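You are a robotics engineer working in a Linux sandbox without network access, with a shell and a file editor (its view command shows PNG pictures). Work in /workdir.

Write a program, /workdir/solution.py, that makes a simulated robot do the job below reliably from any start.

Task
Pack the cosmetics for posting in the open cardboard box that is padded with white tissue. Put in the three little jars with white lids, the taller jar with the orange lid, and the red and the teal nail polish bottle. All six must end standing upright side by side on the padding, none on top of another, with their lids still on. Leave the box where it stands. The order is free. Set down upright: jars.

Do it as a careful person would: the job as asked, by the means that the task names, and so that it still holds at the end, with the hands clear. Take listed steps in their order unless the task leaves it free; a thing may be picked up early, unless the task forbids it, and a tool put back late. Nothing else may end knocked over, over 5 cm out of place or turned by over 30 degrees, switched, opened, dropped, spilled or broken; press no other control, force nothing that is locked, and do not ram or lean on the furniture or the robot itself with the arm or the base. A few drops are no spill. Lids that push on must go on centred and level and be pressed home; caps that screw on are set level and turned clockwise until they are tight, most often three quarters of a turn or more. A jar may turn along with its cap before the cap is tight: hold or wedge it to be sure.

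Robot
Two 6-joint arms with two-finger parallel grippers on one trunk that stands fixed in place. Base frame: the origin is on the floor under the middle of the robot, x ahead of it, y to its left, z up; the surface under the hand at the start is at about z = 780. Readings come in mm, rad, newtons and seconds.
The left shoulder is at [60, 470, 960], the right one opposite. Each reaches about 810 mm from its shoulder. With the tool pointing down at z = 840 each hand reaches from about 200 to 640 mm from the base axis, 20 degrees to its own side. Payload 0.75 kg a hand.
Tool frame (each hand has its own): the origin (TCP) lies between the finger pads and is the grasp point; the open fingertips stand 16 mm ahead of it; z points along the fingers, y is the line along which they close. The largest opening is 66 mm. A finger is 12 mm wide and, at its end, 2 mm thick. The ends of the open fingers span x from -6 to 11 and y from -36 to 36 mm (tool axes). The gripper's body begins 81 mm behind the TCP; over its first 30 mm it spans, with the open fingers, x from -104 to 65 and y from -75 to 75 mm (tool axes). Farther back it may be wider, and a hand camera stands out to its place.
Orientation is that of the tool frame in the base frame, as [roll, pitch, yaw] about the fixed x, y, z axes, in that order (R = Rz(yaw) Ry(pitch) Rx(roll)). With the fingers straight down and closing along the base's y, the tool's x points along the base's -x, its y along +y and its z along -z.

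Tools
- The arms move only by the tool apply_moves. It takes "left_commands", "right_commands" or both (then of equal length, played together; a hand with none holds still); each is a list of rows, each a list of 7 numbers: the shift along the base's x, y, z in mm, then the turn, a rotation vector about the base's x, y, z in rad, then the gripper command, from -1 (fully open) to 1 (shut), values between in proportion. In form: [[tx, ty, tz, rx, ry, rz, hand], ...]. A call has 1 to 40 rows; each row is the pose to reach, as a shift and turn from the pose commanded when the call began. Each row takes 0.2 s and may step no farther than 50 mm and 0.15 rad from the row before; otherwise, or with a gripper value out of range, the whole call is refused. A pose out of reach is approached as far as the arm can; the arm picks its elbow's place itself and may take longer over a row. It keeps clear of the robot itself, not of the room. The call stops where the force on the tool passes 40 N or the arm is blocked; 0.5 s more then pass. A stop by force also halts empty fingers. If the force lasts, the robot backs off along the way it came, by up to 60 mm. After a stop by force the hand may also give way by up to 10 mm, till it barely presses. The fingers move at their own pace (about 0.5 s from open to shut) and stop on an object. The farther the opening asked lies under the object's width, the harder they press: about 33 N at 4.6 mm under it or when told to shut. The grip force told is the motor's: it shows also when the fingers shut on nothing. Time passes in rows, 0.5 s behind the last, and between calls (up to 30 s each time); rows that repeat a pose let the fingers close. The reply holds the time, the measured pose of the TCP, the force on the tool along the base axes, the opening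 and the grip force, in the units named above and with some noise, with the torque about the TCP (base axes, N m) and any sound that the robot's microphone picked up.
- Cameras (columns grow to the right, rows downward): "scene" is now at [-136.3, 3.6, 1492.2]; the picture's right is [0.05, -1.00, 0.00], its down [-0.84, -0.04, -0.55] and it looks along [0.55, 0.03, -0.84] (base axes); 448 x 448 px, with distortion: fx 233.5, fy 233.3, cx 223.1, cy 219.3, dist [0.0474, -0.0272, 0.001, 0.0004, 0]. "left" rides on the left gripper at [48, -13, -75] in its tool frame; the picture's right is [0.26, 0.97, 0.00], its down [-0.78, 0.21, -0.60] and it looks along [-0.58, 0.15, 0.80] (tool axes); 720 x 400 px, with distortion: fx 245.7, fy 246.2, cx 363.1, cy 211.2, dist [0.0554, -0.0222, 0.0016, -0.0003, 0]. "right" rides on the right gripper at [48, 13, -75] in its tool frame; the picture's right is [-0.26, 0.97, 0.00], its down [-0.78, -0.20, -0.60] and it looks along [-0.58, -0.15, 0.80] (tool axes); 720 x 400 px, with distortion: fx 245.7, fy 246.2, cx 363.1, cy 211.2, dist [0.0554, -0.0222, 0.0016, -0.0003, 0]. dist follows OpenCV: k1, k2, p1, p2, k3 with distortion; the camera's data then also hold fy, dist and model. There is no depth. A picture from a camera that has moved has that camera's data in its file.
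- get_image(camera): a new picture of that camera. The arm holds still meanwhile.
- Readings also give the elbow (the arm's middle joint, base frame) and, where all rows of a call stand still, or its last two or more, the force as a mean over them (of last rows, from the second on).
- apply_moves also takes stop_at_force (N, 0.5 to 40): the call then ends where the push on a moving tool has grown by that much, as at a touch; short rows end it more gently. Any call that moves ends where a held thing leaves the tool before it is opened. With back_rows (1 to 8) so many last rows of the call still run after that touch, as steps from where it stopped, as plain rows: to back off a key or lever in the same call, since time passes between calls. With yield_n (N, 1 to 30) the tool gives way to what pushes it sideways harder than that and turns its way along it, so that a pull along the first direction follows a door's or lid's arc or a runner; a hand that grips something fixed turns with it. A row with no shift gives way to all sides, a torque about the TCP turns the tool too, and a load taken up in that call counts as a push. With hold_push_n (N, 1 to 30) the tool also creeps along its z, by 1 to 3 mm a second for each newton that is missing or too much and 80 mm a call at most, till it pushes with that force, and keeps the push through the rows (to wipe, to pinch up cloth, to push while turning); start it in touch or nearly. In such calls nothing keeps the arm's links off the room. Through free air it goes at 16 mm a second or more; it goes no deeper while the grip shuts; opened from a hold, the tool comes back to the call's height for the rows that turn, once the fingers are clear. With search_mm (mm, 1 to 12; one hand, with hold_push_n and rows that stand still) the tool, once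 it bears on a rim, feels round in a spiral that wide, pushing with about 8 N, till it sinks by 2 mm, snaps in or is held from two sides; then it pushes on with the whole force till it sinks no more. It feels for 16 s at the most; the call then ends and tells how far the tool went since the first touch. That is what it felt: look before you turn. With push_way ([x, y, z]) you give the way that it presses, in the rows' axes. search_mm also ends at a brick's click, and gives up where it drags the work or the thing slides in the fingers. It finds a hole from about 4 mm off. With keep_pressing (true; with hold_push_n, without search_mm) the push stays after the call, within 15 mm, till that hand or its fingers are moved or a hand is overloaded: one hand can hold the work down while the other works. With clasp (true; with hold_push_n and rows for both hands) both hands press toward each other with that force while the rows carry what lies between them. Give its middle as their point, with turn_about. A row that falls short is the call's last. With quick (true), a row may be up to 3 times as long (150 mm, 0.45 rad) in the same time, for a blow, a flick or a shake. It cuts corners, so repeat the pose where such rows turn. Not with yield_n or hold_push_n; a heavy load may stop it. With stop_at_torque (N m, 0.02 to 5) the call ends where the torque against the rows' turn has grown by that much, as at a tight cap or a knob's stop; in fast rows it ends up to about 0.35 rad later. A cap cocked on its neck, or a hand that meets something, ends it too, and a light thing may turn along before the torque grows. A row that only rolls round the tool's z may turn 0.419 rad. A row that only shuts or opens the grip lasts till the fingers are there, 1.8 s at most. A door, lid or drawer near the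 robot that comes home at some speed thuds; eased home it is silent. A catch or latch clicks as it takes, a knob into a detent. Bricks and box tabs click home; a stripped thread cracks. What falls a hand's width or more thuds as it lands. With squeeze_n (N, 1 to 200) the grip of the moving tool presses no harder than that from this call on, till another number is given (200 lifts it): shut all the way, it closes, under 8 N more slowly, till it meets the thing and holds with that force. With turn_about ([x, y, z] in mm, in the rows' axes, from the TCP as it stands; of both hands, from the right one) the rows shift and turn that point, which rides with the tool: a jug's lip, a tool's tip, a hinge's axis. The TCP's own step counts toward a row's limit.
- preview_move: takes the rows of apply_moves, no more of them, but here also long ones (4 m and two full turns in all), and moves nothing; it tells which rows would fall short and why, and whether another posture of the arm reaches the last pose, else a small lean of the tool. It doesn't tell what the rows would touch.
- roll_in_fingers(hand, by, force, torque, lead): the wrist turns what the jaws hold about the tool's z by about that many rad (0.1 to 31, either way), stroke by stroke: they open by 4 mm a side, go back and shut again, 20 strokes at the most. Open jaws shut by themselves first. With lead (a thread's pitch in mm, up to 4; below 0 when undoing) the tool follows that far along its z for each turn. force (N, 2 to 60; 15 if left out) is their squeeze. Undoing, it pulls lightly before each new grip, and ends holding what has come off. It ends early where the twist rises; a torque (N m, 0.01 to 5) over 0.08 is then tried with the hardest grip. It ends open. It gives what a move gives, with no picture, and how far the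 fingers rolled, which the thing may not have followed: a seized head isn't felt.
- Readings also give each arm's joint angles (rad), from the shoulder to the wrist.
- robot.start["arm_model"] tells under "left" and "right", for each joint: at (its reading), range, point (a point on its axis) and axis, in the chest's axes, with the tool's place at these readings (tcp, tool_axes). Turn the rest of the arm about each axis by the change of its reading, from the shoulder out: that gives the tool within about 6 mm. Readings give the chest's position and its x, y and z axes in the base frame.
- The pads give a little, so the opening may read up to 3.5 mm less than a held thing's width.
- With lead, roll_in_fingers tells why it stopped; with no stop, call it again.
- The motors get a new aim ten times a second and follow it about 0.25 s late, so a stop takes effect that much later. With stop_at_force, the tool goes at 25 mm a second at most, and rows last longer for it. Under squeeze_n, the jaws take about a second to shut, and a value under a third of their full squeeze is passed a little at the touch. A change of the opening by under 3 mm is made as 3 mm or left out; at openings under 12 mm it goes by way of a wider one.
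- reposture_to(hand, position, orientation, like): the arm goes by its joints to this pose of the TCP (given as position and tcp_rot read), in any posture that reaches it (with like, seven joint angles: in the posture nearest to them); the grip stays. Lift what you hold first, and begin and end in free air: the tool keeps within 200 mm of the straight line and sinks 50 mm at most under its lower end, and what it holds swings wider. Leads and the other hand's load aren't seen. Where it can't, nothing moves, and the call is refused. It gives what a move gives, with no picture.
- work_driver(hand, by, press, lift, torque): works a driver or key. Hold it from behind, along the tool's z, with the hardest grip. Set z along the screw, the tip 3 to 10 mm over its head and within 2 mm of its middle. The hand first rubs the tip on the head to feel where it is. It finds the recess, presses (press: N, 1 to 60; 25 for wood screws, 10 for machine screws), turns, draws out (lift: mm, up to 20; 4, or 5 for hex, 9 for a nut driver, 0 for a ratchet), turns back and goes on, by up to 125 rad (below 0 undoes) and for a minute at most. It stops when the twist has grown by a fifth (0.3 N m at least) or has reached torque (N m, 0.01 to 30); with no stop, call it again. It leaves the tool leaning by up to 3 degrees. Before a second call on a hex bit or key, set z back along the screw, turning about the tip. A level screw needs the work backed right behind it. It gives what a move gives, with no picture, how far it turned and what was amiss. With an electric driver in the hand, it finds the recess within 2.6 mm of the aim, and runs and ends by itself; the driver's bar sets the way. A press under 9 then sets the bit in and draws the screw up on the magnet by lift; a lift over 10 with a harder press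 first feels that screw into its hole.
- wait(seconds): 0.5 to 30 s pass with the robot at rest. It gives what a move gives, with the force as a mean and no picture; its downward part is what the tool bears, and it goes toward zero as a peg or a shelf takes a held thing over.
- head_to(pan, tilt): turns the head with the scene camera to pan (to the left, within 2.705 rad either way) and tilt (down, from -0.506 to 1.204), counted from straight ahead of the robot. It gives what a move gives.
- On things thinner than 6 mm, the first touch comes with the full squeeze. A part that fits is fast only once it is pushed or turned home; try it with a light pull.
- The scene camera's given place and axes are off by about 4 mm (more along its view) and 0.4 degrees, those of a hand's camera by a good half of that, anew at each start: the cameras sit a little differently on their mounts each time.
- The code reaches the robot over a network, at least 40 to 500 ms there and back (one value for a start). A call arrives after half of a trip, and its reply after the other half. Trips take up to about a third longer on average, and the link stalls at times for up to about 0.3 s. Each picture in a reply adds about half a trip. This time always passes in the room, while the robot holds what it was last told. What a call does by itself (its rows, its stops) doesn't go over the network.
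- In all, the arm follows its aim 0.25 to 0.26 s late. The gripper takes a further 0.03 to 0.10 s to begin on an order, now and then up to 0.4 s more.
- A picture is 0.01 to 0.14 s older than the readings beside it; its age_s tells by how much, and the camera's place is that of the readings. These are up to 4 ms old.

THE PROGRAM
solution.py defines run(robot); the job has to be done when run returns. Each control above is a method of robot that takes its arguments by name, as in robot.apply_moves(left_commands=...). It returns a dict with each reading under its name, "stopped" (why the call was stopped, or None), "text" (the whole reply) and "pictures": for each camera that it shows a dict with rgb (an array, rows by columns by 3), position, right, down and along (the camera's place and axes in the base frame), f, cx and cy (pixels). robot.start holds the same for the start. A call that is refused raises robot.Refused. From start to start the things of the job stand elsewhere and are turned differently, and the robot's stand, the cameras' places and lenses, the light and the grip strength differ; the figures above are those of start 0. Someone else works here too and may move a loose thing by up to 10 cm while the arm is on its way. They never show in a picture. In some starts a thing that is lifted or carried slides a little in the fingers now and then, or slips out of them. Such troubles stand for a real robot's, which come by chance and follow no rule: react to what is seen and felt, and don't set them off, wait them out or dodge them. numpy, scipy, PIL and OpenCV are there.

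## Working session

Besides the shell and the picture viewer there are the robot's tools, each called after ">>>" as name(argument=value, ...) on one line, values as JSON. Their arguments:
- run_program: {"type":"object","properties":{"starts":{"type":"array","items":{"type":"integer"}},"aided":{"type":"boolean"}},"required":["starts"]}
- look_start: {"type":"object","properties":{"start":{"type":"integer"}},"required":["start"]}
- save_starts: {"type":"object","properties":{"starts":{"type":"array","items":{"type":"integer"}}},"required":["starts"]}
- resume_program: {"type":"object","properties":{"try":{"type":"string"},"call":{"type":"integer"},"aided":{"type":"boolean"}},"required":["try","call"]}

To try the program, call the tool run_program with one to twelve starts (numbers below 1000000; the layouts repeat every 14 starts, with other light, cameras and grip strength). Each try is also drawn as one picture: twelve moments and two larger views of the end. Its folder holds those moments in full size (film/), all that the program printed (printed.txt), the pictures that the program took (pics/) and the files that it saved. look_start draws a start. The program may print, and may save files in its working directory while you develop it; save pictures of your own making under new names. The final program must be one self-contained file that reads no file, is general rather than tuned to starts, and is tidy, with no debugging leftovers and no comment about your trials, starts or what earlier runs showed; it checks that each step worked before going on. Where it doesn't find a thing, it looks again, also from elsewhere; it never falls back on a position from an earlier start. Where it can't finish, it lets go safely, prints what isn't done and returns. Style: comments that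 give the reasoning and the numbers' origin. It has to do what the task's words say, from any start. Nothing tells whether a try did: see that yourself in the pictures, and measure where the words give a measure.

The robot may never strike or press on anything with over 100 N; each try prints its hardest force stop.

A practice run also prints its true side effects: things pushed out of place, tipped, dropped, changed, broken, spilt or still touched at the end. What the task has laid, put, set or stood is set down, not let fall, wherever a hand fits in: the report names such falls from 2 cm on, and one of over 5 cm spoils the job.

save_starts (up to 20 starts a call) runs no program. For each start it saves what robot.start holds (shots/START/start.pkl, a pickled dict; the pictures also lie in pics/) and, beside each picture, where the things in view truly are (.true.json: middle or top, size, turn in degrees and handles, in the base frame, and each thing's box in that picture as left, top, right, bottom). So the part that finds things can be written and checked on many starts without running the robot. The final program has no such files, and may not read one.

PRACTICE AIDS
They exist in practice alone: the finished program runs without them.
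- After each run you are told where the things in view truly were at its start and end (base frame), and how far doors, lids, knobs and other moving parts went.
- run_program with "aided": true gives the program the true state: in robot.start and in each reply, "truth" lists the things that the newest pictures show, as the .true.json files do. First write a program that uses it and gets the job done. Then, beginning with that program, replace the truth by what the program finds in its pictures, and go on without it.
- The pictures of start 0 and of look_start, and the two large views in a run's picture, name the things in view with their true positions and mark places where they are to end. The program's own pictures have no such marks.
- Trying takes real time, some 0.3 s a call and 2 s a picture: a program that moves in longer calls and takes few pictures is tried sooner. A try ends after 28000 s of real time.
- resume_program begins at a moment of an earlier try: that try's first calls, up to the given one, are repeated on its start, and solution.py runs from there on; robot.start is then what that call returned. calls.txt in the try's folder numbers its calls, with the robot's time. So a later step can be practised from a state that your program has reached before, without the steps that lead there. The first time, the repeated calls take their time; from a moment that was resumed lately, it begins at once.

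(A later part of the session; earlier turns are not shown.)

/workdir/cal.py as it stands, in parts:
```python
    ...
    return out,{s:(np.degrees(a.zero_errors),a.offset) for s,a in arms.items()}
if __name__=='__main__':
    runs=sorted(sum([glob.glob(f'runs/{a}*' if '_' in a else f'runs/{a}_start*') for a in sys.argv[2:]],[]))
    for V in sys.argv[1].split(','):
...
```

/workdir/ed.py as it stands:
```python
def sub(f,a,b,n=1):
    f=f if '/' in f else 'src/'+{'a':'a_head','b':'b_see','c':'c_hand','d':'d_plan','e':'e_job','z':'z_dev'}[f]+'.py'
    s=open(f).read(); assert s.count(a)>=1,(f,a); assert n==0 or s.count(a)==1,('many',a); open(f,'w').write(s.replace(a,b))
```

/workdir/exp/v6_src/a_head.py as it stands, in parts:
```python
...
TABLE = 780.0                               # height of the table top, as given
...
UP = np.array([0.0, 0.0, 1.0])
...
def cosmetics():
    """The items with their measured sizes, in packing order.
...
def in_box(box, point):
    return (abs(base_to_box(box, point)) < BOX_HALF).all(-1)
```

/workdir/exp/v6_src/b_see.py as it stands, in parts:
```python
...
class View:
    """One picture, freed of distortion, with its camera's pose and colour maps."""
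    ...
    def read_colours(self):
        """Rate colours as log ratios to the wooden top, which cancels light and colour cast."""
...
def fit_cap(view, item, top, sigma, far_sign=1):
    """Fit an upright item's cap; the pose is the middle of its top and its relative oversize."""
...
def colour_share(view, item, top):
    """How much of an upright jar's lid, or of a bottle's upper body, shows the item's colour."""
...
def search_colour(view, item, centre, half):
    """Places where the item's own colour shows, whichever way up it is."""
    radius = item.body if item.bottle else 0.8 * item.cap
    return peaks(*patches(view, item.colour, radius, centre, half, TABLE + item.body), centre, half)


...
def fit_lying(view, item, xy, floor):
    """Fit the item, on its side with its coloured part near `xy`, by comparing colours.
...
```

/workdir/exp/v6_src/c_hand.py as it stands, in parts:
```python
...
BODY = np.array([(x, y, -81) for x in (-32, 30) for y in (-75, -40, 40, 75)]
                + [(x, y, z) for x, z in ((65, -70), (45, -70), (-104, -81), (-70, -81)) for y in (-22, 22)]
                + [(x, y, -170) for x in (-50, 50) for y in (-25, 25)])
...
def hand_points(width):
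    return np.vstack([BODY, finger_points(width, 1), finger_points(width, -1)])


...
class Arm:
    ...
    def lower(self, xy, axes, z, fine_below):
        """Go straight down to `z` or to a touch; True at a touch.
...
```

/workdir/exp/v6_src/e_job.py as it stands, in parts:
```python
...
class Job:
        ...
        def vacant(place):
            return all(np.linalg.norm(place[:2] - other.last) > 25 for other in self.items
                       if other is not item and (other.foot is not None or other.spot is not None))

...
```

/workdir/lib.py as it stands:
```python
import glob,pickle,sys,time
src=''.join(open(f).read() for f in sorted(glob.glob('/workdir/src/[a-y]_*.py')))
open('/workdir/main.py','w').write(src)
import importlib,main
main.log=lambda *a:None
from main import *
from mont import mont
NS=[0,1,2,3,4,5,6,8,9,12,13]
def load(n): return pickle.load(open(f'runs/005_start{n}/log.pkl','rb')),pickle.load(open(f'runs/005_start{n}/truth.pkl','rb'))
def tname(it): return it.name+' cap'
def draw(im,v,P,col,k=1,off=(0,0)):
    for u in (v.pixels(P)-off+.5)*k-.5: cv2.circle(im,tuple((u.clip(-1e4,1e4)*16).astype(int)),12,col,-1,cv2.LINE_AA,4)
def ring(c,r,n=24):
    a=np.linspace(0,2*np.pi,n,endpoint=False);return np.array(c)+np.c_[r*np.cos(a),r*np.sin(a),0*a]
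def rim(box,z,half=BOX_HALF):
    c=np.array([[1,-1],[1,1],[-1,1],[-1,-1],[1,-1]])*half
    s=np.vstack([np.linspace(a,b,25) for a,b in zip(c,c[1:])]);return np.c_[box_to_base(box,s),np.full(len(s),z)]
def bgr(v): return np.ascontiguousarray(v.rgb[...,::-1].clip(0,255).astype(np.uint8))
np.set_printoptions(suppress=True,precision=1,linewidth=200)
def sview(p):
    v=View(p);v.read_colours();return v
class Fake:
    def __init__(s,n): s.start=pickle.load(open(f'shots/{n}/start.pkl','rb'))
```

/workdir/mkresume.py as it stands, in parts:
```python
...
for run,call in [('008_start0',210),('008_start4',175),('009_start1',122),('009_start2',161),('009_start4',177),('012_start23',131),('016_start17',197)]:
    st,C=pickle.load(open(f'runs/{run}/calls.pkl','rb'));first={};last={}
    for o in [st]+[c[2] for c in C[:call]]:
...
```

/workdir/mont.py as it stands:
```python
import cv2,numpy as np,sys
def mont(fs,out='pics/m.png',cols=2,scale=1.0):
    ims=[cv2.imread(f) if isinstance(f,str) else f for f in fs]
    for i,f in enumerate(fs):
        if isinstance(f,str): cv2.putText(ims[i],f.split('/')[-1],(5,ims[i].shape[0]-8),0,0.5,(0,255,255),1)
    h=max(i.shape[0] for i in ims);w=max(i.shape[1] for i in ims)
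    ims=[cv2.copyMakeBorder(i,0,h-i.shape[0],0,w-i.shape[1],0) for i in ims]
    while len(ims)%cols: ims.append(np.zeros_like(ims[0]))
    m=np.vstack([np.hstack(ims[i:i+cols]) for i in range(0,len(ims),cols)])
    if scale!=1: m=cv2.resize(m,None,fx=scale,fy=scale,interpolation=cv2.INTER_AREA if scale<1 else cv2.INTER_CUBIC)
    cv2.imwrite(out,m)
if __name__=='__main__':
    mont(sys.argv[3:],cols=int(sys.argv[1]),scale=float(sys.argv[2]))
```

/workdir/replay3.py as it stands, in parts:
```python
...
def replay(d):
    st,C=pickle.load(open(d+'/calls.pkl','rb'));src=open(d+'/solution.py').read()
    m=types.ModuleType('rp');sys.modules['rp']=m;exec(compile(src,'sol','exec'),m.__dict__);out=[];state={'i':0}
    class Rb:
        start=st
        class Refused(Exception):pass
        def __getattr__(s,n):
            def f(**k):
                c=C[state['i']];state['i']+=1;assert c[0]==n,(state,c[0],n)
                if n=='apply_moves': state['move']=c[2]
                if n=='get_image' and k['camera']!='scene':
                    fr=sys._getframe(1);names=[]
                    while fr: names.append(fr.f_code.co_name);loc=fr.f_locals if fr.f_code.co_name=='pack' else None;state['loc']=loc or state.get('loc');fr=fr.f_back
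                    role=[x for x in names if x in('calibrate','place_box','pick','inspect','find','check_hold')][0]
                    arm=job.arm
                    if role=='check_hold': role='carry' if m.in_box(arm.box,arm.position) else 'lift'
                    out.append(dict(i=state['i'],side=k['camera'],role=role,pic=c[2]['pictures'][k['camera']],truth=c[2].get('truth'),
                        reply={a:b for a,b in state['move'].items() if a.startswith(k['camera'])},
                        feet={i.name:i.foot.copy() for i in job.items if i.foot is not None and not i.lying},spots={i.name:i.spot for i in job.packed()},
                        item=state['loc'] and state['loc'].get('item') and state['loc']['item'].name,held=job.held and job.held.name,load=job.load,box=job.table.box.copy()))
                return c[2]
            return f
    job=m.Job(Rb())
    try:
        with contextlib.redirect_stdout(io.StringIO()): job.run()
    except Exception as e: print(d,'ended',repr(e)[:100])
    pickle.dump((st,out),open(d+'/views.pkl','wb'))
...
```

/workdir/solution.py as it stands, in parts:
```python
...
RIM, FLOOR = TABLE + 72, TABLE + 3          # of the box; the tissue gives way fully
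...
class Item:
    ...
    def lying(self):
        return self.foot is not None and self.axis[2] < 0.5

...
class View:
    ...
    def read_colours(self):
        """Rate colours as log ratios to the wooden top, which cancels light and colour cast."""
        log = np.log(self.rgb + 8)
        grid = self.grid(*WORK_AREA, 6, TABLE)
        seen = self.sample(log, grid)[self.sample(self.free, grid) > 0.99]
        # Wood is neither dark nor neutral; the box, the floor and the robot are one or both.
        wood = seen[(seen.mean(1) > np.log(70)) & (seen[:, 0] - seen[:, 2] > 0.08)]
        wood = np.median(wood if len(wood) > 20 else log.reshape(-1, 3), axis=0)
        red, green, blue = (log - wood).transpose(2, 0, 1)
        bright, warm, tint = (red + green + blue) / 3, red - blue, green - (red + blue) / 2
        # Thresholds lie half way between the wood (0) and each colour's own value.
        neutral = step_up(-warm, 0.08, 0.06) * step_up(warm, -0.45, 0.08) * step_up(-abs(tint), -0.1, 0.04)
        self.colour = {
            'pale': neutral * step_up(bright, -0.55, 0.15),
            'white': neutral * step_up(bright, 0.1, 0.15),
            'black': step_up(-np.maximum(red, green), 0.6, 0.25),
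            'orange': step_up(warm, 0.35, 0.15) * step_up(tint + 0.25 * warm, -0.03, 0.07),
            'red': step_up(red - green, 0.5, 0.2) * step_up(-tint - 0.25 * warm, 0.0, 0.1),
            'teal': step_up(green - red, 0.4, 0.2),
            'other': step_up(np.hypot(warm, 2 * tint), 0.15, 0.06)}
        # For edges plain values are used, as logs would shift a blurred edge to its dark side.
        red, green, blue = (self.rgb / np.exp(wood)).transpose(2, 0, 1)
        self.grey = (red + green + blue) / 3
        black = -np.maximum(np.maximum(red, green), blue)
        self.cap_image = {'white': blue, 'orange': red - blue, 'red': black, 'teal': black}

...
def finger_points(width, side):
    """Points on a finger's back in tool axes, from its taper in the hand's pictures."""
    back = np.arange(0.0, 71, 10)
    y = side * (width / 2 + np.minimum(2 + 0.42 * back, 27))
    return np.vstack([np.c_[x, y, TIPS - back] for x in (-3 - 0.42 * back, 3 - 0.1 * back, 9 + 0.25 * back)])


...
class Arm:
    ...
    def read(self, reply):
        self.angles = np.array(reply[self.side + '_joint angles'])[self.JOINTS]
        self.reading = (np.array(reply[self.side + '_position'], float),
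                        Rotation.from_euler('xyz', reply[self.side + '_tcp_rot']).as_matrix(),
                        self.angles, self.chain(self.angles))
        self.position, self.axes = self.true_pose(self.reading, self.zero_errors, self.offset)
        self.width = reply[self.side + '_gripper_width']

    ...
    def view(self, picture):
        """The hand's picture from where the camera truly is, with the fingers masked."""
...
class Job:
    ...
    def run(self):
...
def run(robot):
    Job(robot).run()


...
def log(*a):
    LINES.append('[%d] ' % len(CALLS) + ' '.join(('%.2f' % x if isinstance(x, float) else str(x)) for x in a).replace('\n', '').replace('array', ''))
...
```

>>> resume_program(try="009_start2", call=161, aided=true)

```text
start 2: the program ran to its end; ended at 477 s after 156 calls; force stops 0; side effects: none; picture: runs/022_start2/film.png
truly, at the start (base frame, mm): eye cream jar middle [400.0, 240.0, 798.0], turned -90.0 degrees; tissue box top [372.0, 128.0, 783.0], turned -175.0 degrees; brow wax jar middle [310.0, 240.0, 793.0], turned -90.0 degrees; red nail polish bottle middle [400.0, -120.0, 809.0], turned -90.0 degrees; teal nail polish bottle middle [310.0, -120.0, 809.0], turned -90.0 degrees; night cream jar middle [350.0, -200.0, 822.0], turned -90.0 degrees; teal nail polish cap middle [310.0, -120.0, 836.0], turned -90.0 degrees; red nail polish cap middle [400.0, -120.0, 836.0], turned -90.0 degrees; night cream cap middle [350.0, -200.0, 862.0], turned -90.0 degrees; tissue box middle [372.0, 128.0, 816.0], turned -175.0 degrees; nail tip stand middle [560.0, -35.0, 797.0], turned -90.0 degrees; gel pot middle [560.0, -115.0, 793.0], turned -90.0 degrees; nail tip stand middle [560.0, 45.0, 797.0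], turned -90.0 degrees; brow wax cap middle [310.0, 240.0, 803.0], turned -90.0 degrees; eye cream cap middle [400.0, 240.0, 813.0], turned -90.0 degrees; lip balm cap middle [350.0, 310.0, 799.0], turned -90.0 degrees
truly, at the end (base frame, mm): tissue box top [372.0, 128.0, 783.0], turned -175.0 degrees; red nail polish bottle middle [315.0, 147.0, 812.0], turned 16.0 degrees; teal nail polish bottle middle [290.0, 106.0, 812.0], turned -128.0 degrees; night cream jar middle [342.0, 118.0, 825.0], turned 13.0 degrees; red nail polish cap middle [315.0, 147.0, 839.0], turned 16.0 degrees; night cream cap middle [342.0, 118.0, 865.0], turned 13.0 degrees; teal nail polish cap middle [290.0, 106.0, 839.0], turned -128.0 degrees; lip balm cap middle [381.0, 150.0, 802.0], turned -152.0 degrees; hair roller middle [545.0, 395.0, 805.0], turned -90.0 degrees; hair roller middle [537.0, 295.0, 805.0], turned -90.0 degrees; tissue box middle [372.0, 128.0, 816.0], turned -175.0 degrees; eye cream cap middle [451.0, 134.0, 816.0], turned -4.0 degrees; brush soap middle [538.0, -300.0, 790.0], turned -90.0 degrees; brow wax cap middle [403.0, 103.0, 806.0], turned -87.0 degrees; hair roller middle [600.0, 345.0, 805.0], turned -90.0 degrees; straightener jaw middle [616.0, 485.0, 828.0], turned to 10.0 degrees (shut 10.0, open 0.0)
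truly, parts that move: towel drawer slides from 0 (shut) to 328 (open) mm: 0 at the start, 0 to 0 on the way, 0 at the end; roller heater key slides from 0 (shut) to 2 (open) mm: -0 at the start, -0 to -0 on the way, -0 at the end; nail kit drawer slides from 0 (shut) to 328 (open) mm: 0 at the start, 0 to 0 on the way, 0 at the end; straightener jaw turns from 10 (shut) to 0 (open) degrees: 10 at the start, 10 to 10 on the way, 10 at the end
```

```bash
cd /workdir && for r in 021_start4 022_start2 020_start0; do echo == $r; grep -v "   sight\|   up \|  before\|  opened\|packed\|lying fits" runs/$r/log.txt | cut -c1-200; done
```

```text
== 021_start4
[5] survey [275.   88.5   1.5] [('lip balm', None), ('brow wax', None), ('eye cream', None), ('red nail polish', None), ('teal nail polish', None), ('night cream', ([ 295.1, -193.5,  780. ]))]
[11] calib right [ 0.5 -0.2 -0.3 -0.9 -1.5  3.5] [-10.8  -2.2   0.1] [ 0.7 -1.  -1.7]
[13]    box [-5.7  0.9 -4.3 -1.4 -2.5  1. ] 0.92
[15]    box [ 3.7 -4.1  0.2  0.1 -1.3 -0. ] 0.99
[15] calib box right [-3.8 -1.2]
[17] find teal nail polish [ 265.4 -110.3] (([255.9, -56.5, 780. ]), ([0., 0., 1.]))
[19] find teal nail polish [255.9 -56.5] (([256.2, -97.4, 795.5]), ([-0.,  1.,  0.]))
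[21] find teal nail polish [255.6 -61.4] (([ 257.8, -102. ,  795.5]), ([-0.,  1.,  0.]))
[21]    plan risk 0.33
[21] night cream [-61.2  20.9 -89.7   1.1]
[24]    top [ 0.9 -0.2 -1.1]
[31]    pos err [-0.2  0.2 -0.3]
[33]    width 45.70
[35]    in hand [ 1.7 -1.6  0.7] 0.97 width 45.70 [0.97, 0.97, 0.06, 0.0]
[37]    in hand [-0.4 -3.1  1.1] 0.82 width 45.70 [0.82, 0.82, 0.03, 0.09]
[37]    box [-1.2 -0.8  4.5  1.9 -0.6 -0.9] 1.00
[47]    touch True [1.1 1.6 3.7]
[54]    box [-0.3  1.5  0.2  1.8 -1.5  0. ] 0.98
[56] find teal nail polish [256.6 -63.7] (([252.9, -55.9, 780. ]), ([0., 0., 1.]))
[58] find teal nail polish [252.9 -55.9] (([257.1, -96.5, 795.5]), ([-0.,  1.,  0.]))
[60] find teal nail polish [255.7 -60.5] (([ 260.8, -100.2,  795.5]), ([-0.1,  1. ,  0. ]))
[60]    turning risk 1.14 0.00
[60] turning teal nail polish False 31.00 [257.5 -72.4 800.6] [93.3 12.9] [ 280.2 -101.3  795.5] [-13.2  12.9]
[70] STOPPED stopped in row 1 (right hand): the force on the tool passed its limit at 50 N (the readings are from after the stop); the commanded pose is now the measured one
[70]    pos err [ 0.3 -0.4  4.8]
[71]    width 30.20
[80]    touch True [ 0.5  0.4 -0.8]
[87] find teal nail polish [ 315.8 -108.8] (([286.3, -95.1, 795.5]), ([ 1. , -0.3,  0. ]))
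[89] find teal nail polish [ 320.7 -105.7] (([284.5, -95.3, 795.5]), ([ 1. , -0.3,  0. ]))
[89]    turning risk 0.24 -0.00
[89] turning teal nail polish True 31.00 [ 309.9 -102.5  797.4] [-16.6 -38.2] [ 335.6 -119.1  780. ] [135.1  51.8]
[100]    pos err [1.4 0.4 2.8]
[102]    width 31.00
[114]    touch True [1.  1.9 5.1]
[122] find teal nail polish [ 336.6 -117.2] (([ 344.9, -117. ,  780. ]), ([0., 0., 1.]))
[124] find teal nail polish [ 344.9 -117. ] (([ 343.3, -115.4,  780. ]), ([0., 0., 1.]))
[124]    plan risk 0.23
[124] teal nail polish [-27.2 -20.4 -54.5  14.2]
[127]    top [ 0.2 -0.4  0.2]
[133]    pos err [ 0.2  0.  -0. ]
[135]    width 16.60
[137]    in hand [ 0.8 -3.6 -1.2] 0.82 width 16.60 [0.79, 0.82, 0.34, 0.11]
[139]    in hand [-0.3 -3.9 -1.1] 0.69 width 16.60 [0.69, 0.69, 0.47, 0.26]
[139]    box [-1.3  0.5  4.2  1.8 -0.6 -0.5] 0.98
[152]    touch True [1.9 1.4 6.9]
[159]    box [ 0.   1.5  0.9  1.9 -1.3 -0. ] 0.97
[161]    box [-1.5  6.1  0.7  1.7 -1.1 -0.1] 0.99
[162] END real 284 s, clock [472.1]
== 022_start2
[5] survey [376.2 124.7   0.1] [('lip balm', None), ('brow wax', None), ('eye cream', None), ('red nail polish', None), ('teal nail polish', None), ('night cream', ([ 352.4, -200.9,  780. ]))]
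[11] calib right [ 0.1 -0.  -0.3 -0.5 -0.5  1.5] [-1.4  0.6  0. ] [ 1.   2.3 -0.4]
[13]    box [-4.1  7.8 -1.1 -1.7  0.5  0.7] 0.99
[15]    box [ 3.  -0.6 -3.3  0.3  0.3  0.5] 0.99
[15] calib box right [-2.6  7.6]
[17] find teal nail polish [ 314.9 -123.6] (([315.4, -91. , 795.5]), ([-0.,  1.,  0.]))
[19] find teal nail polish [315. -55.] (([315.2, -94.1, 795.5]), ([0., 1., 0.]))
[19]    plan risk 0.79
[19] night cream [-31.8 -11.9  77.   29.6]
[22]    top [-0.1 -0.1  0.1]
[29]    pos err [-0.3 -0.8 -0.8]
[31]    width 46.10
[33]    in hand [-1.1  0.8  1.9] 0.97 width 46.10 [0.97, 0.97, 0.08, 0.0]
[35]    in hand [-0.5 -0.2  0.8] 0.84 width 46.10 [0.84, 0.84, 0.11, 0.0]
[35]    box [ 0.2 -3.9 -1.6  0.1 -0.2  1. ] 1.00
[48]    touch True [ 0.9  4.  -1.1]
[55]    box [ 0.9 -0.3 -0.6  0.   0.8  0. ] 0.97
[57] find teal nail polish [315.9 -56.6] (([314.4, -93.5, 795.5]), ([0., 1., 0.]))
[59] find teal nail polish [315.1 -57.5] (([316.1, -93.5, 795.5]), ([0., 1., 0.]))
[59]    turning risk 1.11 -0.00
[59] turning teal nail polish False 18.00 [316.  -35.5 799.1] [89.3  1. ] [320.7 -69.8 795.5] [-41.4   1. ]
[67]    pos err [2.2 0.7 0.2]
[68]    width 15.10
[78]    touch True [ 1.6  1.  -2.1]
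[85] find teal nail polish [349.4 -92.5] (([320.8, -63.7, 795.5]), ([ 0.7, -0.7,  0. ]))
[87] find teal nail polish [347.4 -87.9] (([321.3, -64.5, 795.5]), ([ 0.7, -0.7,  0. ]))
[87]    turning risk 0.19 0.00
[87] turning teal nail polish True 18.00 [ 363.2 -103.4  798.3] [-43.  -30.7] [329.3 -87.7 780. ] [140.6  59.3]
[95]    pos err [-1.5 -0.3 -0.6]
[96]    width 16.80
[107]    touch True [-0.1  1.6 -1.1]
[115] find teal nail polish [329.2 -85.9] (([330.4, -84.8, 780. ]), ([0., 0., 1.]))
[117] find teal nail polish [330.4 -84.8] (([330.4, -86.5, 780. ]), ([0., 0., 1.]))
[117]    plan risk 0.55
[117] teal nail polish [-82.1 -18.3  11.3  27.8]
[120]    top [-0.  -0.4 -0.4]
[127]    pos err [ 0.3  0.6 -0.8]
[128]    width 16.80
[130]    in hand [ 0.5 -0.7  2.4] 0.95 width 16.80 [0.95, 0.39, 0.34, 0.26]
[132]    in hand [-3.4 -1.7  4.6] 0.67 width 16.80 [0.67, 0.33, 0.15, 0.24]
[132]    box [ 1.1 -0.8 -0.9  0.1  1.7  0.7] 1.00
[148]    touch True [ 1.2  0.5 -1.3]
[155]    box [-0.2  0.4 -1.4 -0.   0.5  0.3] 1.00
[156] END real 268 s, clock [477.1]
== 020_start0
[5] survey [386.   71.7   1.3] [('lip balm', None), ('brow wax', None), ('eye cream', None), ('red nail polish', None), ('teal nail polish', None), ('night cream', None)]
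[5] calib right [0. 0. 0. 0. 0. 0.] [0. 0. 0.] [0. 0. 0.]
[7]    box [ 9.9 -2.9  0.5 -2.6 -1.9 -0.3] 0.99
[9]    box [ 2.8 -5.7 -2.   0.8 -1.5 -1.4] 0.97
[9] calib box right [11.3 -5.7]
[11] find night cream [ 351.4 -197.1] None
[11] calib right [0. 0. 0. 0. 0. 0.] [0. 0. 0.] [-0.1 -0.2  2.4]
[13] find night cream [ 469. -144.] (([ 380.5, -166.1,  802.5]), ([0.9, 0.3, 0. ]))
[15] find night cream [ 426.5 -150.8] (([ 380.5, -166. ,  802.5]), ([0.9, 0.3, 0. ]))
[15] calib right [0. 0. 0. 0. 0. 0.] [0. 0. 0.] [-0.1 -0.2  2.4]
[15]    turning risk 1.04 0.00
[15] turning night cream True 45.00 [ 420.4 -152.9  801.5] [ 18.3 -29.1] [ 378.  -174.9  780. ] [129.6  60.9]
[25]    pos err [-0.6  0.1 -1.4]
[27]    width 42.10
[36]    touch True [2.3 2.2 5.1]
[41] calib right [0. 0. 0. 0. 0. 0.] [0. 0. 0.] [-0.1 -0.2  2.4]
[44] find night cream [ 380.1 -173. ] (([ 372.4, -171.4,  780. ]), ([0., 0., 1.]))
[46] find night cream [ 372.4 -171.4] (([ 373.6, -171.3,  780. ]), ([0., 0., 1.]))
[52] calib right [ 0.4  0.3 -0.3 -1.8 -0.2 -0.1] [-4.1  1.8 -0.1] [-0.1 -0.2  2.4]
[52]    plan risk 0.49
[52] night cream [-22.3 -16.7 -55.2  23.8]
[55]    top [ 0.3 -0.2  0.1]
[63]    pos err [-0.3 -0.1  0.3]
[65]    width 46.20
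[67]    in hand [ 0.  -0.3  1.6] 0.97 width 46.20 [0.97, 0.97, 0.29, 0.32]
[69]    in hand [-0.2 -0.4  0.9] 0.59 width 46.00 [0.59, 0.58, 0.05, 0.08]
[69]    box [-1.2  3.   1.6  0.5 -1.  -0.8] 1.00
[81]    touch True [0.6 0.2 1.3]
[88]    box [ 1.4  4.   0.   0.4 -0.8 -0.5] 0.93
[89] END real 171 s, clock [402.6]
```

```bash
cd /workdir && python3 - <<'EOF'
import pickle,numpy as np
np.set_printoptions(suppress=True,precision=1,linewidth=200)
st,C=pickle.load(open('runs/021_start4/calls.pkl','rb'))
for i in list(range(61,73))+list(range(92,103)):
    n,k,o=C[i]
    if n=='apply_moves': print(i+1,len(k['right_commands']),np.array(k['right_commands'][-1][:3]),np.array(o['right_position']),np.array(o['right_contact_force']),o['right_gripper_width'],[(t['centre'],t['tilt']) for t in o.get('truth',[]) if t['name'].startswith('teal nail polish b')])
EOF
cat > replay4.py <<'EOF'
"""Replay runs with their own code; in each examine also rate the item as lying."""
import pickle,glob,sys,numpy as np,types,io,contextlib
from multiprocessing import Pool
np.set_printoptions(suppress=True,precision=1,linewidth=200)
def replay(d):
    st,C=pickle.load(open(d+'/calls.pkl','rb'));src=open(d+'/solution.py').read()
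    m=types.ModuleType('rp');sys.modules['rp']=m;exec(compile(src,'sol','exec'),m.__dict__);out=[];state={'i':0}
    class Rb:
        start=st
        class Refused(Exception):pass
        def __getattr__(s,n):
            def f(**k):
                c=C[state['i']];state['i']+=1;assert c[0]==n,(state,c[0],n)
                return c[2]
            return f
    ex=m.Job.examine
    def spy(self,view,item,xy,within):
        r=ex(self,view,item,xy,within)
        T={t['name']:t for t in C[state['i']-1][2].get('truth',[])}
        t=[t for n,t in T.items() if n.startswith(item.name)]
        for a in ('colour','cap_image','grey'): pass
        out.append(dict(run=d,i=state['i'],name=item.name,xy=xy,within=within,eye=view.eye,axes=view.axes,free=view.free>.5,pic=list(C[state['i']-1][2]['pictures'].values())[-1] if len(C[state['i']-1][2]['pictures'])==1 else C[state['i']-1][2]['pictures'][self.arm.side],found=r,truth=t,box=self.arm.box))
        return r
    m.Job.examine=spy
    try:
        with contextlib.redirect_stdout(io.StringIO()): m.Job(Rb()).run()
    except Exception as e: print(d,'ended',repr(e)[:100])
    return out
if __name__=='__main__':
    runs=[d for d in sorted(sum([glob.glob(f'runs/{a}_start*') for a in sys.argv[1:]],[])) if '] find ' in open(d+'/log.txt').read()]
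    with Pool(2) as P: R=sum(P.map(replay,runs,1),[])
    pickle.dump(R,open('pics/finds.pkl','wb'));print(len(R))
EOF
time python3 replay4.py 016 018 019 020 021 022
```

```text
62 9 [ -3.6  -2.4 -91.5] [266.3 -79.6 846.2] [2.9 2.8 6.3] 54.7 [([263.0, -78.0, 796.0], 89)]
63 1 [  0.7   0.5 -12.1] [265.6 -78.6 834.6] [2.4 2.4 5.5] 54.7 [([263.0, -78.0, 796.0], 89)]
64 1 [  2.7  -1.2 -12. ] [268.  -79.6 822.1] [2.  4.2 5.9] 54.7 [([263.0, -78.0, 796.0], 89)]
65 1 [ -2.7   1.2 -12. ] [267.2 -79.5 809.3] [3.3 3.3 5.9] 54.7 [([263.0, -78.0, 796.0], 89)]
66 1 [-0.3  0.3 -9.5] [266.5 -80.1 800.5] [2.3 4.1 5.9] 54.7 [([263.0, -78.0, 796.0], 89)]
67 1 [ 2.5  4.1 -1.2] [267.  -79.9 800.6] [-10.  -17.1  11.2] 54.4 [([263.0, -78.0, 796.0], 89)]
68 1 [-0.5  1.5 -4. ] [267.6 -79.4 800.7] [-13.8 -25.8  19.4] 53.3 [([263.0, -78.0, 796.0], 89)]
69 1 [-3.5 -4.5 -7.2] [267.6 -79.4 800.4] [ -2.8 -10.9  26.5] 52.9 [([263.0, -78.0, 796.0], 89)]
70 1 [-0.8  0.2 -3.9] [267.3 -79.5 800.5] [-1.4 -1.5  3.8] 54.0 [([263.0, -78.0, 796.0], 89)]
71 3 [0. 0. 0.] [268.  -80.  800.3] [-0.6 -4.3  1.8] 30.2 [([268.0, -78.0, 796.0], 89)]
72 9 [  1.4   3.2 124. ] [268.6 -77.3 910.2] [-1.2 -0.4 -9.9] 30.2 [([269.0, -75.0, 905.0], 90)]
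73 30 [ 45.7 -38.6 -13.5] [ 315.  -113.6  913.2] [-10.2 -16.   -3.6] 30.2 [([317.0, -113.0, 910.0], 86)]
93 1 [ 3.9  2.9 -9.8] [ 318.6 -107.   836.2] [-14.8 -12.3   3.8] 55.1 [([317.0, -115.0, 796.0], 89)]
94 1 [  0.1   1.  -11.6] [ 319.  -106.2  825. ] [-11.1  -9.4   4.3] 55.1 [([317.0, -115.0, 796.0], 89)]
95 1 [ -3.3  -2.2 -13.9] [ 318.6 -105.7  811.6] [-2.1 -3.3  4.8] 55.1 [([317.0, -115.0, 796.0], 89)]
96 1 [  1.6  -2.1 -10.9] [ 320.8 -105.5  803.1] [4.8 3.9 4.8] 55.1 [([317.0, -115.0, 796.0], 89)]
97 1 [-2.  -0.9 -3.8] [ 320.2 -106.7  799.4] [0.3 0.5 5.7] 54.7 [([317.0, -115.0, 796.0], 89)]
98 1 [-2.2  1.2 -2.9] [ 320.1 -106.7  799.3] [8.7 4.7 8.7] 54.7 [([317.0, -115.0, 796.0], 89)]
99 1 [1.7 2.7 0.3] [ 320.2 -106.4  799.3] [-13.  -14.5  11.3] 54.4 [([317.0, -115.0, 796.0], 89)]
100 1 [-1.3 -0.2 -2.6] [ 320.3 -106.2  799.5] [-11.5 -14.5  13.1] 54.4 [([317.0, -115.0, 796.0], 89)]
101 2 [ 6.3  0.9 11.6] [ 320.4 -106.5  799.6] [-14.2 -11.4   2.7] 54.7 [([317.0, -115.0, 796.0], 89)]
102 3 [0. 0. 0.] [ 321.8 -105.5  799.8] [2.1 2.4 1.1] 31.0 [([321.0, -108.0, 796.0], 89)]
103 8 [ 4.1  2.9 67.9] [ 321.2 -106.2  850.6] [ -3.6  -1.3 -10.4] 31.0 [([320.0, -108.0, 847.0], 89)]
82
real	3m0.331s
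user	5m45.498s
sys	0m6.039s
```

```bash
cd /workdir && python3 - <<'EOF'
from ed import sub
sub('e', """        if arm.lower(tcp[:2], axes, tcp[2], tcp[2] + 4) and arm.position[2] > tcp[2] + 5:
""", """        # The fingertips may meet the table up to a centimetre early.
        near = max(tcp[2] + 4, TABLE + 12 - (hand_points(opening)[len(BODY):] @ axes[2]).min())
        if arm.lower(tcp[:2], axes, tcp[2], near) and arm.position[2] > near + 1:
""")
EOF
cat > t21.py <<'EOF'
from lib import *
D=pickle.load(open('pics/finds.pkl','rb'));items={i.name:i for i in cosmetics()}
for r in D:
    it=items[r['name']]
    v=View(r['pic'],r['eye'],r['axes']);v.free=r['free'].astype(np.float32);v.read_colours()
    fits=[fit_lying(v,it,p,TABLE) for p,_ in search_colour(v,it,r['xy'],r['within'])[:4] if not in_box(r['box'],p)]
    q=max([f[2] for f in fits],default=None)
    if r['found'] is None and (q is None or q<.3): continue
    st='none' if r['found'] is None else 'standing' if r['found'][1][2]>.5 else 'lying'
    ex=''
    if st=='standing':
        top=r['found'][0]+it.height*UP;pose,share=fit_cap(v,it,top,[1,1,1,0]);ex='share %.2f col %.2f'%(share,colour_share(v,it,top))
    print(r['run'][5:],r['i'],r['name'],'true tilt',[t['tilt'] for t in r['truth']][:1],st,'q',q and round(q,2),ex)
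EOF
python3 t21.py
```

```text
016_start14 27 lip balm true tilt [0] standing q 0.07 share 1.00 col 0.97
016_start14 29 lip balm true tilt [0] standing q 0.0 share 1.00 col 0.98
016_start14 72 brow wax true tilt [0] standing q 0.01 share 1.00 col 0.98
016_start14 74 brow wax true tilt [0] standing q -0.0 share 1.00 col 0.97
016_start14 245 teal nail polish true tilt [89] lying q 0.65 
016_start14 247 teal nail polish true tilt [89] none q 0.67 
016_start14 249 teal nail polish true tilt [89] none q 0.59 
016_start14 251 teal nail polish true tilt [89] none q 0.65 
016_start14 273 teal nail polish true tilt [89] lying q 0.64 
016_start14 275 teal nail polish true tilt [89] none q 0.67 
016_start14 277 teal nail polish true tilt [89] none q 0.63 
016_start14 279 teal nail polish true tilt [89] none q 0.61 
016_start15 55 brow wax true tilt [0] standing q 0.0 share 1.00 col 0.95
016_start15 57 brow wax true tilt [0] standing q -0.17 share 1.00 col 0.98
016_start15 178 teal nail polish true tilt [0] standing q 0.29 share 1.00 col 1.30
016_start15 180 teal nail polish true tilt [0] standing q 0.24 share 0.94 col 1.24
016_start17 86 eye cream true tilt [0] standing q -0.05 share 1.00 col 0.96
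016_start17 88 eye cream true tilt [0] standing q -0.17 share 1.00 col 0.97
016_start17 184 red nail polish true tilt [0] standing q 0.0 share 1.00 col 1.30
016_start17 186 red nail polish true tilt [0] standing q 0.21 share 0.96 col 1.10
016_start17 203 red nail polish true tilt [89] standing q 0.46 share 0.29 col 0.64
016_start17 205 red nail polish true tilt [89] lying q 0.74 
016_start17 207 red nail polish true tilt [89] lying q 0.67 
016_start17 274 red nail polish true tilt [89] lying q 0.59 
016_start17 276 red nail polish true tilt [89] lying q 0.76 
016_start17 303 red nail polish true tilt [89] lying q 0.52 
016_start17 305 red nail polish true tilt [89] lying q 0.7 
016_start17 335 red nail polish true tilt [0] standing q 0.1 share 1.00 col 1.26
016_start17 337 red nail polish true tilt [0] standing q 0.2 share 0.96 col 0.99
016_start18 88 eye cream true tilt [0] standing q -0.04 share 1.00 col 0.96
016_start18 90 eye cream true tilt [0] standing q -0.27 share 1.00 col 0.97
016_start18 249 night cream true tilt [0] standing q 0.39 share 1.00 col 0.99
016_start18 251 night cream true tilt [0] standing q 0.07 share 1.00 col 1.00
016_start19 26 lip balm true tilt [0] standing q 0.0 share 1.00 col 0.96
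016_start19 28 lip balm true tilt [0] standing q 0.05 share 1.00 col 0.97
016_start19 69 brow wax true tilt [0] standing q 0.01 share 1.00 col 0.96
016_start19 71 brow wax true tilt [0] standing q -0.1 share 1.00 col 0.97
016_start21 86 eye cream true tilt [0] standing q 0.1 share 1.00 col 0.97
016_start21 88 eye cream true tilt [0] standing q -0.12 share 1.00 col 0.97
016_start21 179 teal nail polish true tilt [0] standing q 0.33 share 1.00 col 1.35
016_start21 181 teal nail polish true tilt [0] standing q 0.25 share 0.96 col 1.25
018_start14 16 teal nail polish true tilt [89] lying q 0.64 
018_start14 18 teal nail polish true tilt [89] lying q 0.7 
018_start14 54 teal nail polish true tilt [89] lying q 0.63 
018_start14 56 teal nail polish true tilt [89] lying q 0.7 
018_start14 82 teal nail polish true tilt [89] lying q 0.6 
018_start14 84 teal nail polish true tilt [89] lying q 0.74 
018_start14 110 teal nail polish true tilt [0] standing q 0.3 share 1.00 col 1.19
018_start14 112 teal nail polish true tilt [0] standing q 0.23 share 0.94 col 1.14
020_start0 13 night cream true tilt [89] lying q 0.94 
020_start0 15 night cream true tilt [89] lying q 0.97 
020_start0 44 night cream true tilt [0] standing q -0.16 share 1.00 col 0.89
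020_start0 46 night cream true tilt [0] standing q -0.08 share 0.94 col 1.00
021_start4 17 teal nail polish true tilt [89] standing q 0.53 share 0.60 col 1.05
021_start4 19 teal nail polish true tilt [89] lying q 0.62 
021_start4 21 teal nail polish true tilt [89] lying q 0.51 
021_start4 56 teal nail polish true tilt [89] standing q 0.56 share 0.62 col 1.10
021_start4 58 teal nail polish true tilt [89] lying q 0.65 
021_start4 60 teal nail polish true tilt [89] lying q 0.53 
021_start4 87 teal nail polish true tilt [89] lying q 0.67 
021_start4 89 teal nail polish true tilt [89] lying q 0.79 
021_start4 122 teal nail polish true tilt [0] standing q 0.16 share 1.00 col 1.17
021_start4 124 teal nail polish true tilt [0] standing q 0.2 share 1.00 col 1.14
022_start2 17 teal nail polish true tilt [89] lying q 0.66 
022_start2 19 teal nail polish true tilt [89] lying q 0.73 
022_start2 57 teal nail polish true tilt [89] lying q 0.67 
022_start2 59 teal nail polish true tilt [89] lying q 0.73 
022_start2 85 teal nail polish true tilt [89] lying q 0.58 
022_start2 87 teal nail polish true tilt [89] lying q 0.78 
022_start2 115 teal nail polish true tilt [0] standing q 0.23 share 1.00 col 1.22
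022_start2 117 teal nail polish true tilt [0] standing q 0.27 share 0.96 col 1.26
```

```bash
cd /workdir && python3 - <<'EOF'
from ed import sub
sub('e', """        for floor, inside in ((TABLE, False), (FLOOR, True)):
""", """        fits = [fit_lying(view, item, place, TABLE) for place, _ in search_colour(view, item, xy, within)[:4]
                if vacant(place) and not in_box(self.arm.box, place)]
        log('   lying fits', fits)
        # Lying items rate about 0.6, standing ones and the things round about 0.3 or less.
        *lying, rating = max(fits, key=lambda fit: fit[2], default=(0,))
        if item.bottle and rating > 0.42:    # the end of its cap could pass for a standing one's top
            return lying
        for floor, inside in ((TABLE, False), (FLOOR, True)):
""")
sub('e', """                        return np.r_[top[:2], floor], UP
        fits = [fit_lying(view, item, place, TABLE) for place, _ in search_colour(view, item, xy, within)[:4]
                if vacant(place) and not in_box(self.arm.box, place)]
        log('   lying fits', fits)
        # Lying items rate about 0.6, standing ones and the things round about under 0.3.
        best = max(fits, key=lambda fit: fit[2], default=None)
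        return best[:2] if best and best[2] > 0.35 else None
""", """                        return np.r_[top[:2], floor], UP
        return lying if rating > 0.35 else None
""")
EOF
sed -n '/def examine/,/def find/p' src/e_job.py; sh build.sh; cat exp/zz_resume.py >> solution.py
```

```text
    def examine(self, view, item, xy, within):
        """The item's foot and axis if a hand's view shows it near `xy`, else None."""
        def vacant(place):
            return all(np.linalg.norm(place[:2] - other.last) > 25 for other in self.items
                       if other is not item and (other.foot is not None or other.spot is not None))

        fits = [fit_lying(view, item, place, TABLE) for place, _ in search_colour(view, item, xy, within)[:4]
                if vacant(place) and not in_box(self.arm.box, place)]
        log('   lying fits', fits)
        # Lying items rate about 0.6, standing ones and the things round about 0.3 or less.
        *lying, rating = max(fits, key=lambda fit: fit[2], default=(0,))
        if item.bottle and rating > 0.42:    # the end of its cap could pass for a standing one's top
            return lying
        for floor, inside in ((TABLE, False), (FLOOR, True)):
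            for place, _ in search_standing(view, item, xy, within, floor)[:4]:
                if vacant(place) and in_box(self.arm.box, place) == inside:
                    top = sight(view, item, np.r_[place, floor], 6, 3)
                    if top is not None:
                        return np.r_[top[:2], floor], UP
        return lying if rating > 0.35 else None

    def find(self, item):
1401 solution.py
```

>>> resume_program(try="009_start1", call=122, aided=true)

```text
start 1: the program ran to its end; ended at 605 s after 190 calls; force stops 0; side effects: none; picture: runs/023_start1/film.png
truly, at the start (base frame, mm): eye cream jar middle [350.0, 190.0, 798.0], turned -90.0 degrees; tissue box top [315.0, -2.0, 783.0], turned -169.0 degrees; brow wax jar middle [260.0, 190.0, 793.0], turned -90.0 degrees; lip balm jar middle [300.0, 260.0, 791.0], turned -90.0 degrees; red nail polish bottle middle [350.0, -170.0, 809.0], turned -90.0 degrees; teal nail polish bottle middle [260.0, -170.0, 809.0], turned -90.0 degrees; night cream jar middle [300.0, -250.0, 822.0], turned -90.0 degrees; teal nail polish cap middle [260.0, -170.0, 836.0], turned -90.0 degrees; night cream cap middle [300.0, -250.0, 862.0], turned -90.0 degrees; red nail polish cap middle [350.0, -170.0, 836.0], turned -90.0 degrees; eye cream cap middle [350.0, 190.0, 813.0], turned -90.0 degrees; brow wax cap middle [260.0, 190.0, 803.0], turned -90.0 degrees; lip balm cap middle [300.0, 260.0, 799.0], turned -90.0 degrees; tissue box middle [315.0, -2.0, 816.0], turned -169.0 degrees; hair roller middle [487.0, 245.0, 805.0], turned -90.0 degrees; hair roller middle [538.0, 185.0, 805.0], turned -90.0 degrees
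truly, at the end (base frame, mm): tissue box top [315.0, -2.0, 783.0], turned -169.0 degrees; red nail polish bottle middle [240.0, 5.0, 812.0], turned -66.0 degrees; teal nail polish bottle middle [388.0, -4.0, 812.0], turned -28.0 degrees; night cream jar middle [329.0, -15.0, 825.0], turned -38.0 degrees; hair roller middle [495.0, 345.0, 805.0], turned -90.0 degrees; brush soap middle [488.0, -350.0, 790.0], turned -90.0 degrees; hair roller middle [487.0, 245.0, 805.0], turned -90.0 degrees; straightener jaw middle [566.0, 435.0, 828.0], turned to 10.0 degrees (shut 10.0, open 0.0); hair roller middle [550.0, 295.0, 805.0], turned -90.0 degrees; rinsing bowl middle [585.0, -465.0, 825.0], turned -90.0 degrees; hair roller middle [538.0, 185.0, 805.0], turned -90.0 degrees; gel pot middle [510.0, -165.0, 793.0], turned -90.0 degrees; night cream cap middle [329.0, -15.0, 865.0], turned -38.0 degrees; heat mat middle [590.0, 435.0, 781.0], turned -90.0 degrees; hair straightener middle [593.0, 435.0, 799.0], turned -90.0 degrees; eye cream cap middle [271.0, -36.0, 816.0], turned -128.0 degrees
truly, parts that move: straightener jaw turns from 10 (shut) to 0 (open) degrees: 10 at the start, 10 to 10 on the way, 10 at the end; nail kit drawer slides from 0 (shut) to 328 (open) mm: 0 at the start, 0 to 0 on the way, 0 at the end; nail lamp key slides from 0 (shut) to 2 (open) mm: -0 at the start, -0 to -0 on the way, -0 at the end; claw clip jaw turns from 0 (shut) to 38 (open) degrees: -0 at the start, -0 to -0 on the way, -0 at the end
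```

>>> resume_program(try="009_start4", call=177, aided=true)

```text
start 4: the program ran to its end; ended at 546 s after 166 calls; force stops 0; side effects: none; picture: runs/024_start4/film.png
truly, at the start (base frame, mm): eye cream jar middle [350.0, 240.0, 798.0], turned -90.0 degrees; tissue box top [275.0, 82.0, 783.0], turned -91.0 degrees; lip balm jar middle [300.0, 310.0, 791.0], turned -90.0 degrees; red nail polish bottle middle [350.0, -120.0, 809.0], turned -90.0 degrees; teal nail polish bottle middle [260.0, -120.0, 809.0], turned -90.0 degrees; night cream jar middle [300.0, -200.0, 822.0], turned -90.0 degrees; red nail polish cap middle [350.0, -120.0, 836.0], turned -90.0 degrees; night cream cap middle [300.0, -200.0, 862.0], turned -90.0 degrees; teal nail polish cap middle [260.0, -120.0, 836.0], turned -90.0 degrees; tissue box middle [275.0, 82.0, 816.0], turned -91.0 degrees; gel pot middle [510.0, -115.0, 793.0], turned -90.0 degrees; nail tip stand middle [510.0, -35.0, 797.0], turned -90.0 degrees; nail tip stand middle [510.0, 45.0, 797.0], turned -90.0 degrees; eye cream cap middle [350.0, 240.0, 813.0], turned -90.0 degrees; nail lamp key middle [645.0, -75.0, 872.0], slid to -0.0 (shut 0.0, open 2.0); brow wax cap middle [260.0, 240.0, 803.0], turned -90.0 degrees
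truly, at the end (base frame, mm): tissue box top [276.0, 75.0, 783.0], turned -93.0 degrees; red nail polish bottle middle [300.0, 46.0, 812.0], turned -73.0 degrees; night cream jar middle [257.0, 9.0, 825.0], turned -143.0 degrees; hair roller middle [495.0, 395.0, 805.0], turned -90.0 degrees; hair roller middle [487.0, 295.0, 805.0], turned -90.0 degrees; brush soap middle [488.0, -300.0, 790.0], turned -90.0 degrees; eye cream cap middle [257.0, 127.0, 816.0], turned 13.0 degrees; hair roller middle [550.0, 345.0, 805.0], turned -90.0 degrees; straightener jaw middle [566.0, 485.0, 828.0], turned to 10.0 degrees (shut 10.0, open 0.0); rinsing bowl middle [585.0, -415.0, 825.0], turned -90.0 degrees; hair roller middle [538.0, 235.0, 805.0], turned -90.0 degrees; brow wax cap middle [299.0, 97.0, 806.0], turned 26.0 degrees; red nail polish cap middle [300.0, 46.0, 839.0], turned -73.0 degrees; tissue box middle [276.0, 75.0, 816.0], turned -93.0 degrees; heat mat middle [590.0, 485.0, 781.0], turned -90.0 degrees; night cream cap middle [257.0, 9.0, 865.0], turned -143.0 degrees
truly, parts that move: nail lamp key slides from 0 (shut) to 2 (open) mm: -0 at the start, -0 to -0 on the way, -0 at the end; straightener jaw turns from 10 (shut) to 0 (open) degrees: 10 at the start, 10 to 10 on the way, 10 at the end; nail kit drawer slides from 0 (shut) to 328 (open) mm: 0 at the start, 0 to 0 on the way, 0 at the end
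Looking again: the right arm was stopped on its way
```

>>> resume_program(try="012_start23", call=131, aided=true)

```text
start 23: the program ran to its end; ended at 526 s after 158 calls; force stops 0; side effects: none; picture: runs/025_start23/film.png
truly, at the start (base frame, mm): eye cream jar middle [400.0, 140.0, 798.0], turned -90.0 degrees; tissue box top [348.0, -31.0, 783.0], turned 106.0 degrees; brow wax jar middle [310.0, 140.0, 793.0], turned -90.0 degrees; lip balm jar middle [350.0, 210.0, 791.0], turned -90.0 degrees; red nail polish bottle middle [400.0, -220.0, 809.0], turned -90.0 degrees; teal nail polish bottle middle [310.0, -220.0, 809.0], turned -90.0 degrees; night cream jar middle [350.0, -300.0, 822.0], turned -90.0 degrees; night cream cap middle [350.0, -300.0, 862.0], turned -90.0 degrees; teal nail polish cap middle [310.0, -220.0, 836.0], turned -90.0 degrees; red nail polish cap middle [400.0, -220.0, 836.0], turned -90.0 degrees; eye cream cap middle [400.0, 140.0, 813.0], turned -90.0 degrees; brow wax cap middle [310.0, 140.0, 803.0], turned -90.0 degrees; tissue box middle [348.0, -31.0, 816.0], turned 106.0 degrees; lip balm cap middle [350.0, 210.0, 799.0], turned -90.0 degrees; hair roller middle [537.0, 195.0, 805.0], turned -90.0 degrees; gel pot middle [560.0, -215.0, 793.0], turned -90.0 degrees
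truly, at the end (base frame, mm): tissue box top [348.0, -30.0, 783.0], turned 106.0 degrees; red nail polish bottle middle [368.0, -27.0, 812.0], turned -149.0 degrees; teal nail polish bottle middle [333.0, -60.0, 812.0], turned -154.0 degrees; night cream jar middle [369.0, -98.0, 825.0], turned -15.0 degrees; night cream cap middle [369.0, -98.0, 865.0], turned -15.0 degrees; brush soap middle [538.0, -400.0, 790.0], turned -90.0 degrees; hair roller middle [545.0, 295.0, 805.0], turned -90.0 degrees; teal nail polish cap middle [333.0, -60.0, 839.0], turned -154.0 degrees; straightener jaw middle [616.0, 385.0, 828.0], turned to 10.0 degrees (shut 10.0, open 0.0); hair roller middle [537.0, 195.0, 805.0], turned -90.0 degrees; gel pot middle [560.0, -215.0, 793.0], turned -90.0 degrees; red nail polish cap middle [368.0, -27.0, 839.0], turned -149.0 degrees; hair roller middle [600.0, 245.0, 805.0], turned -90.0 degrees; eye cream cap middle [326.0, 42.0, 816.0], turned -63.0 degrees; towel drawer middle [436.0, 402.0, 663.0], slid to 0.0 (shut 0.0, open 328.0); nail kit drawer middle [436.0, -283.0, 663.0], slid to 0.0 (shut 0.0, open 328.0)
truly, parts that move: straightener jaw turns from 10 (shut) to 0 (open) degrees: 10 at the start, 10 to 10 on the way, 10 at the end; nail kit drawer slides from 0 (shut) to 328 (open) mm: 0 at the start, 0 to 0 on the way, 0 at the end; towel drawer slides from 0 (shut) to 328 (open) mm: 0 at the start, 0 to 0 on the way, 0 at the end; nail lamp key slides from 0 (shut) to 2 (open) mm: -0 at the start, -0 to -0 on the way, -0 at the end
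```

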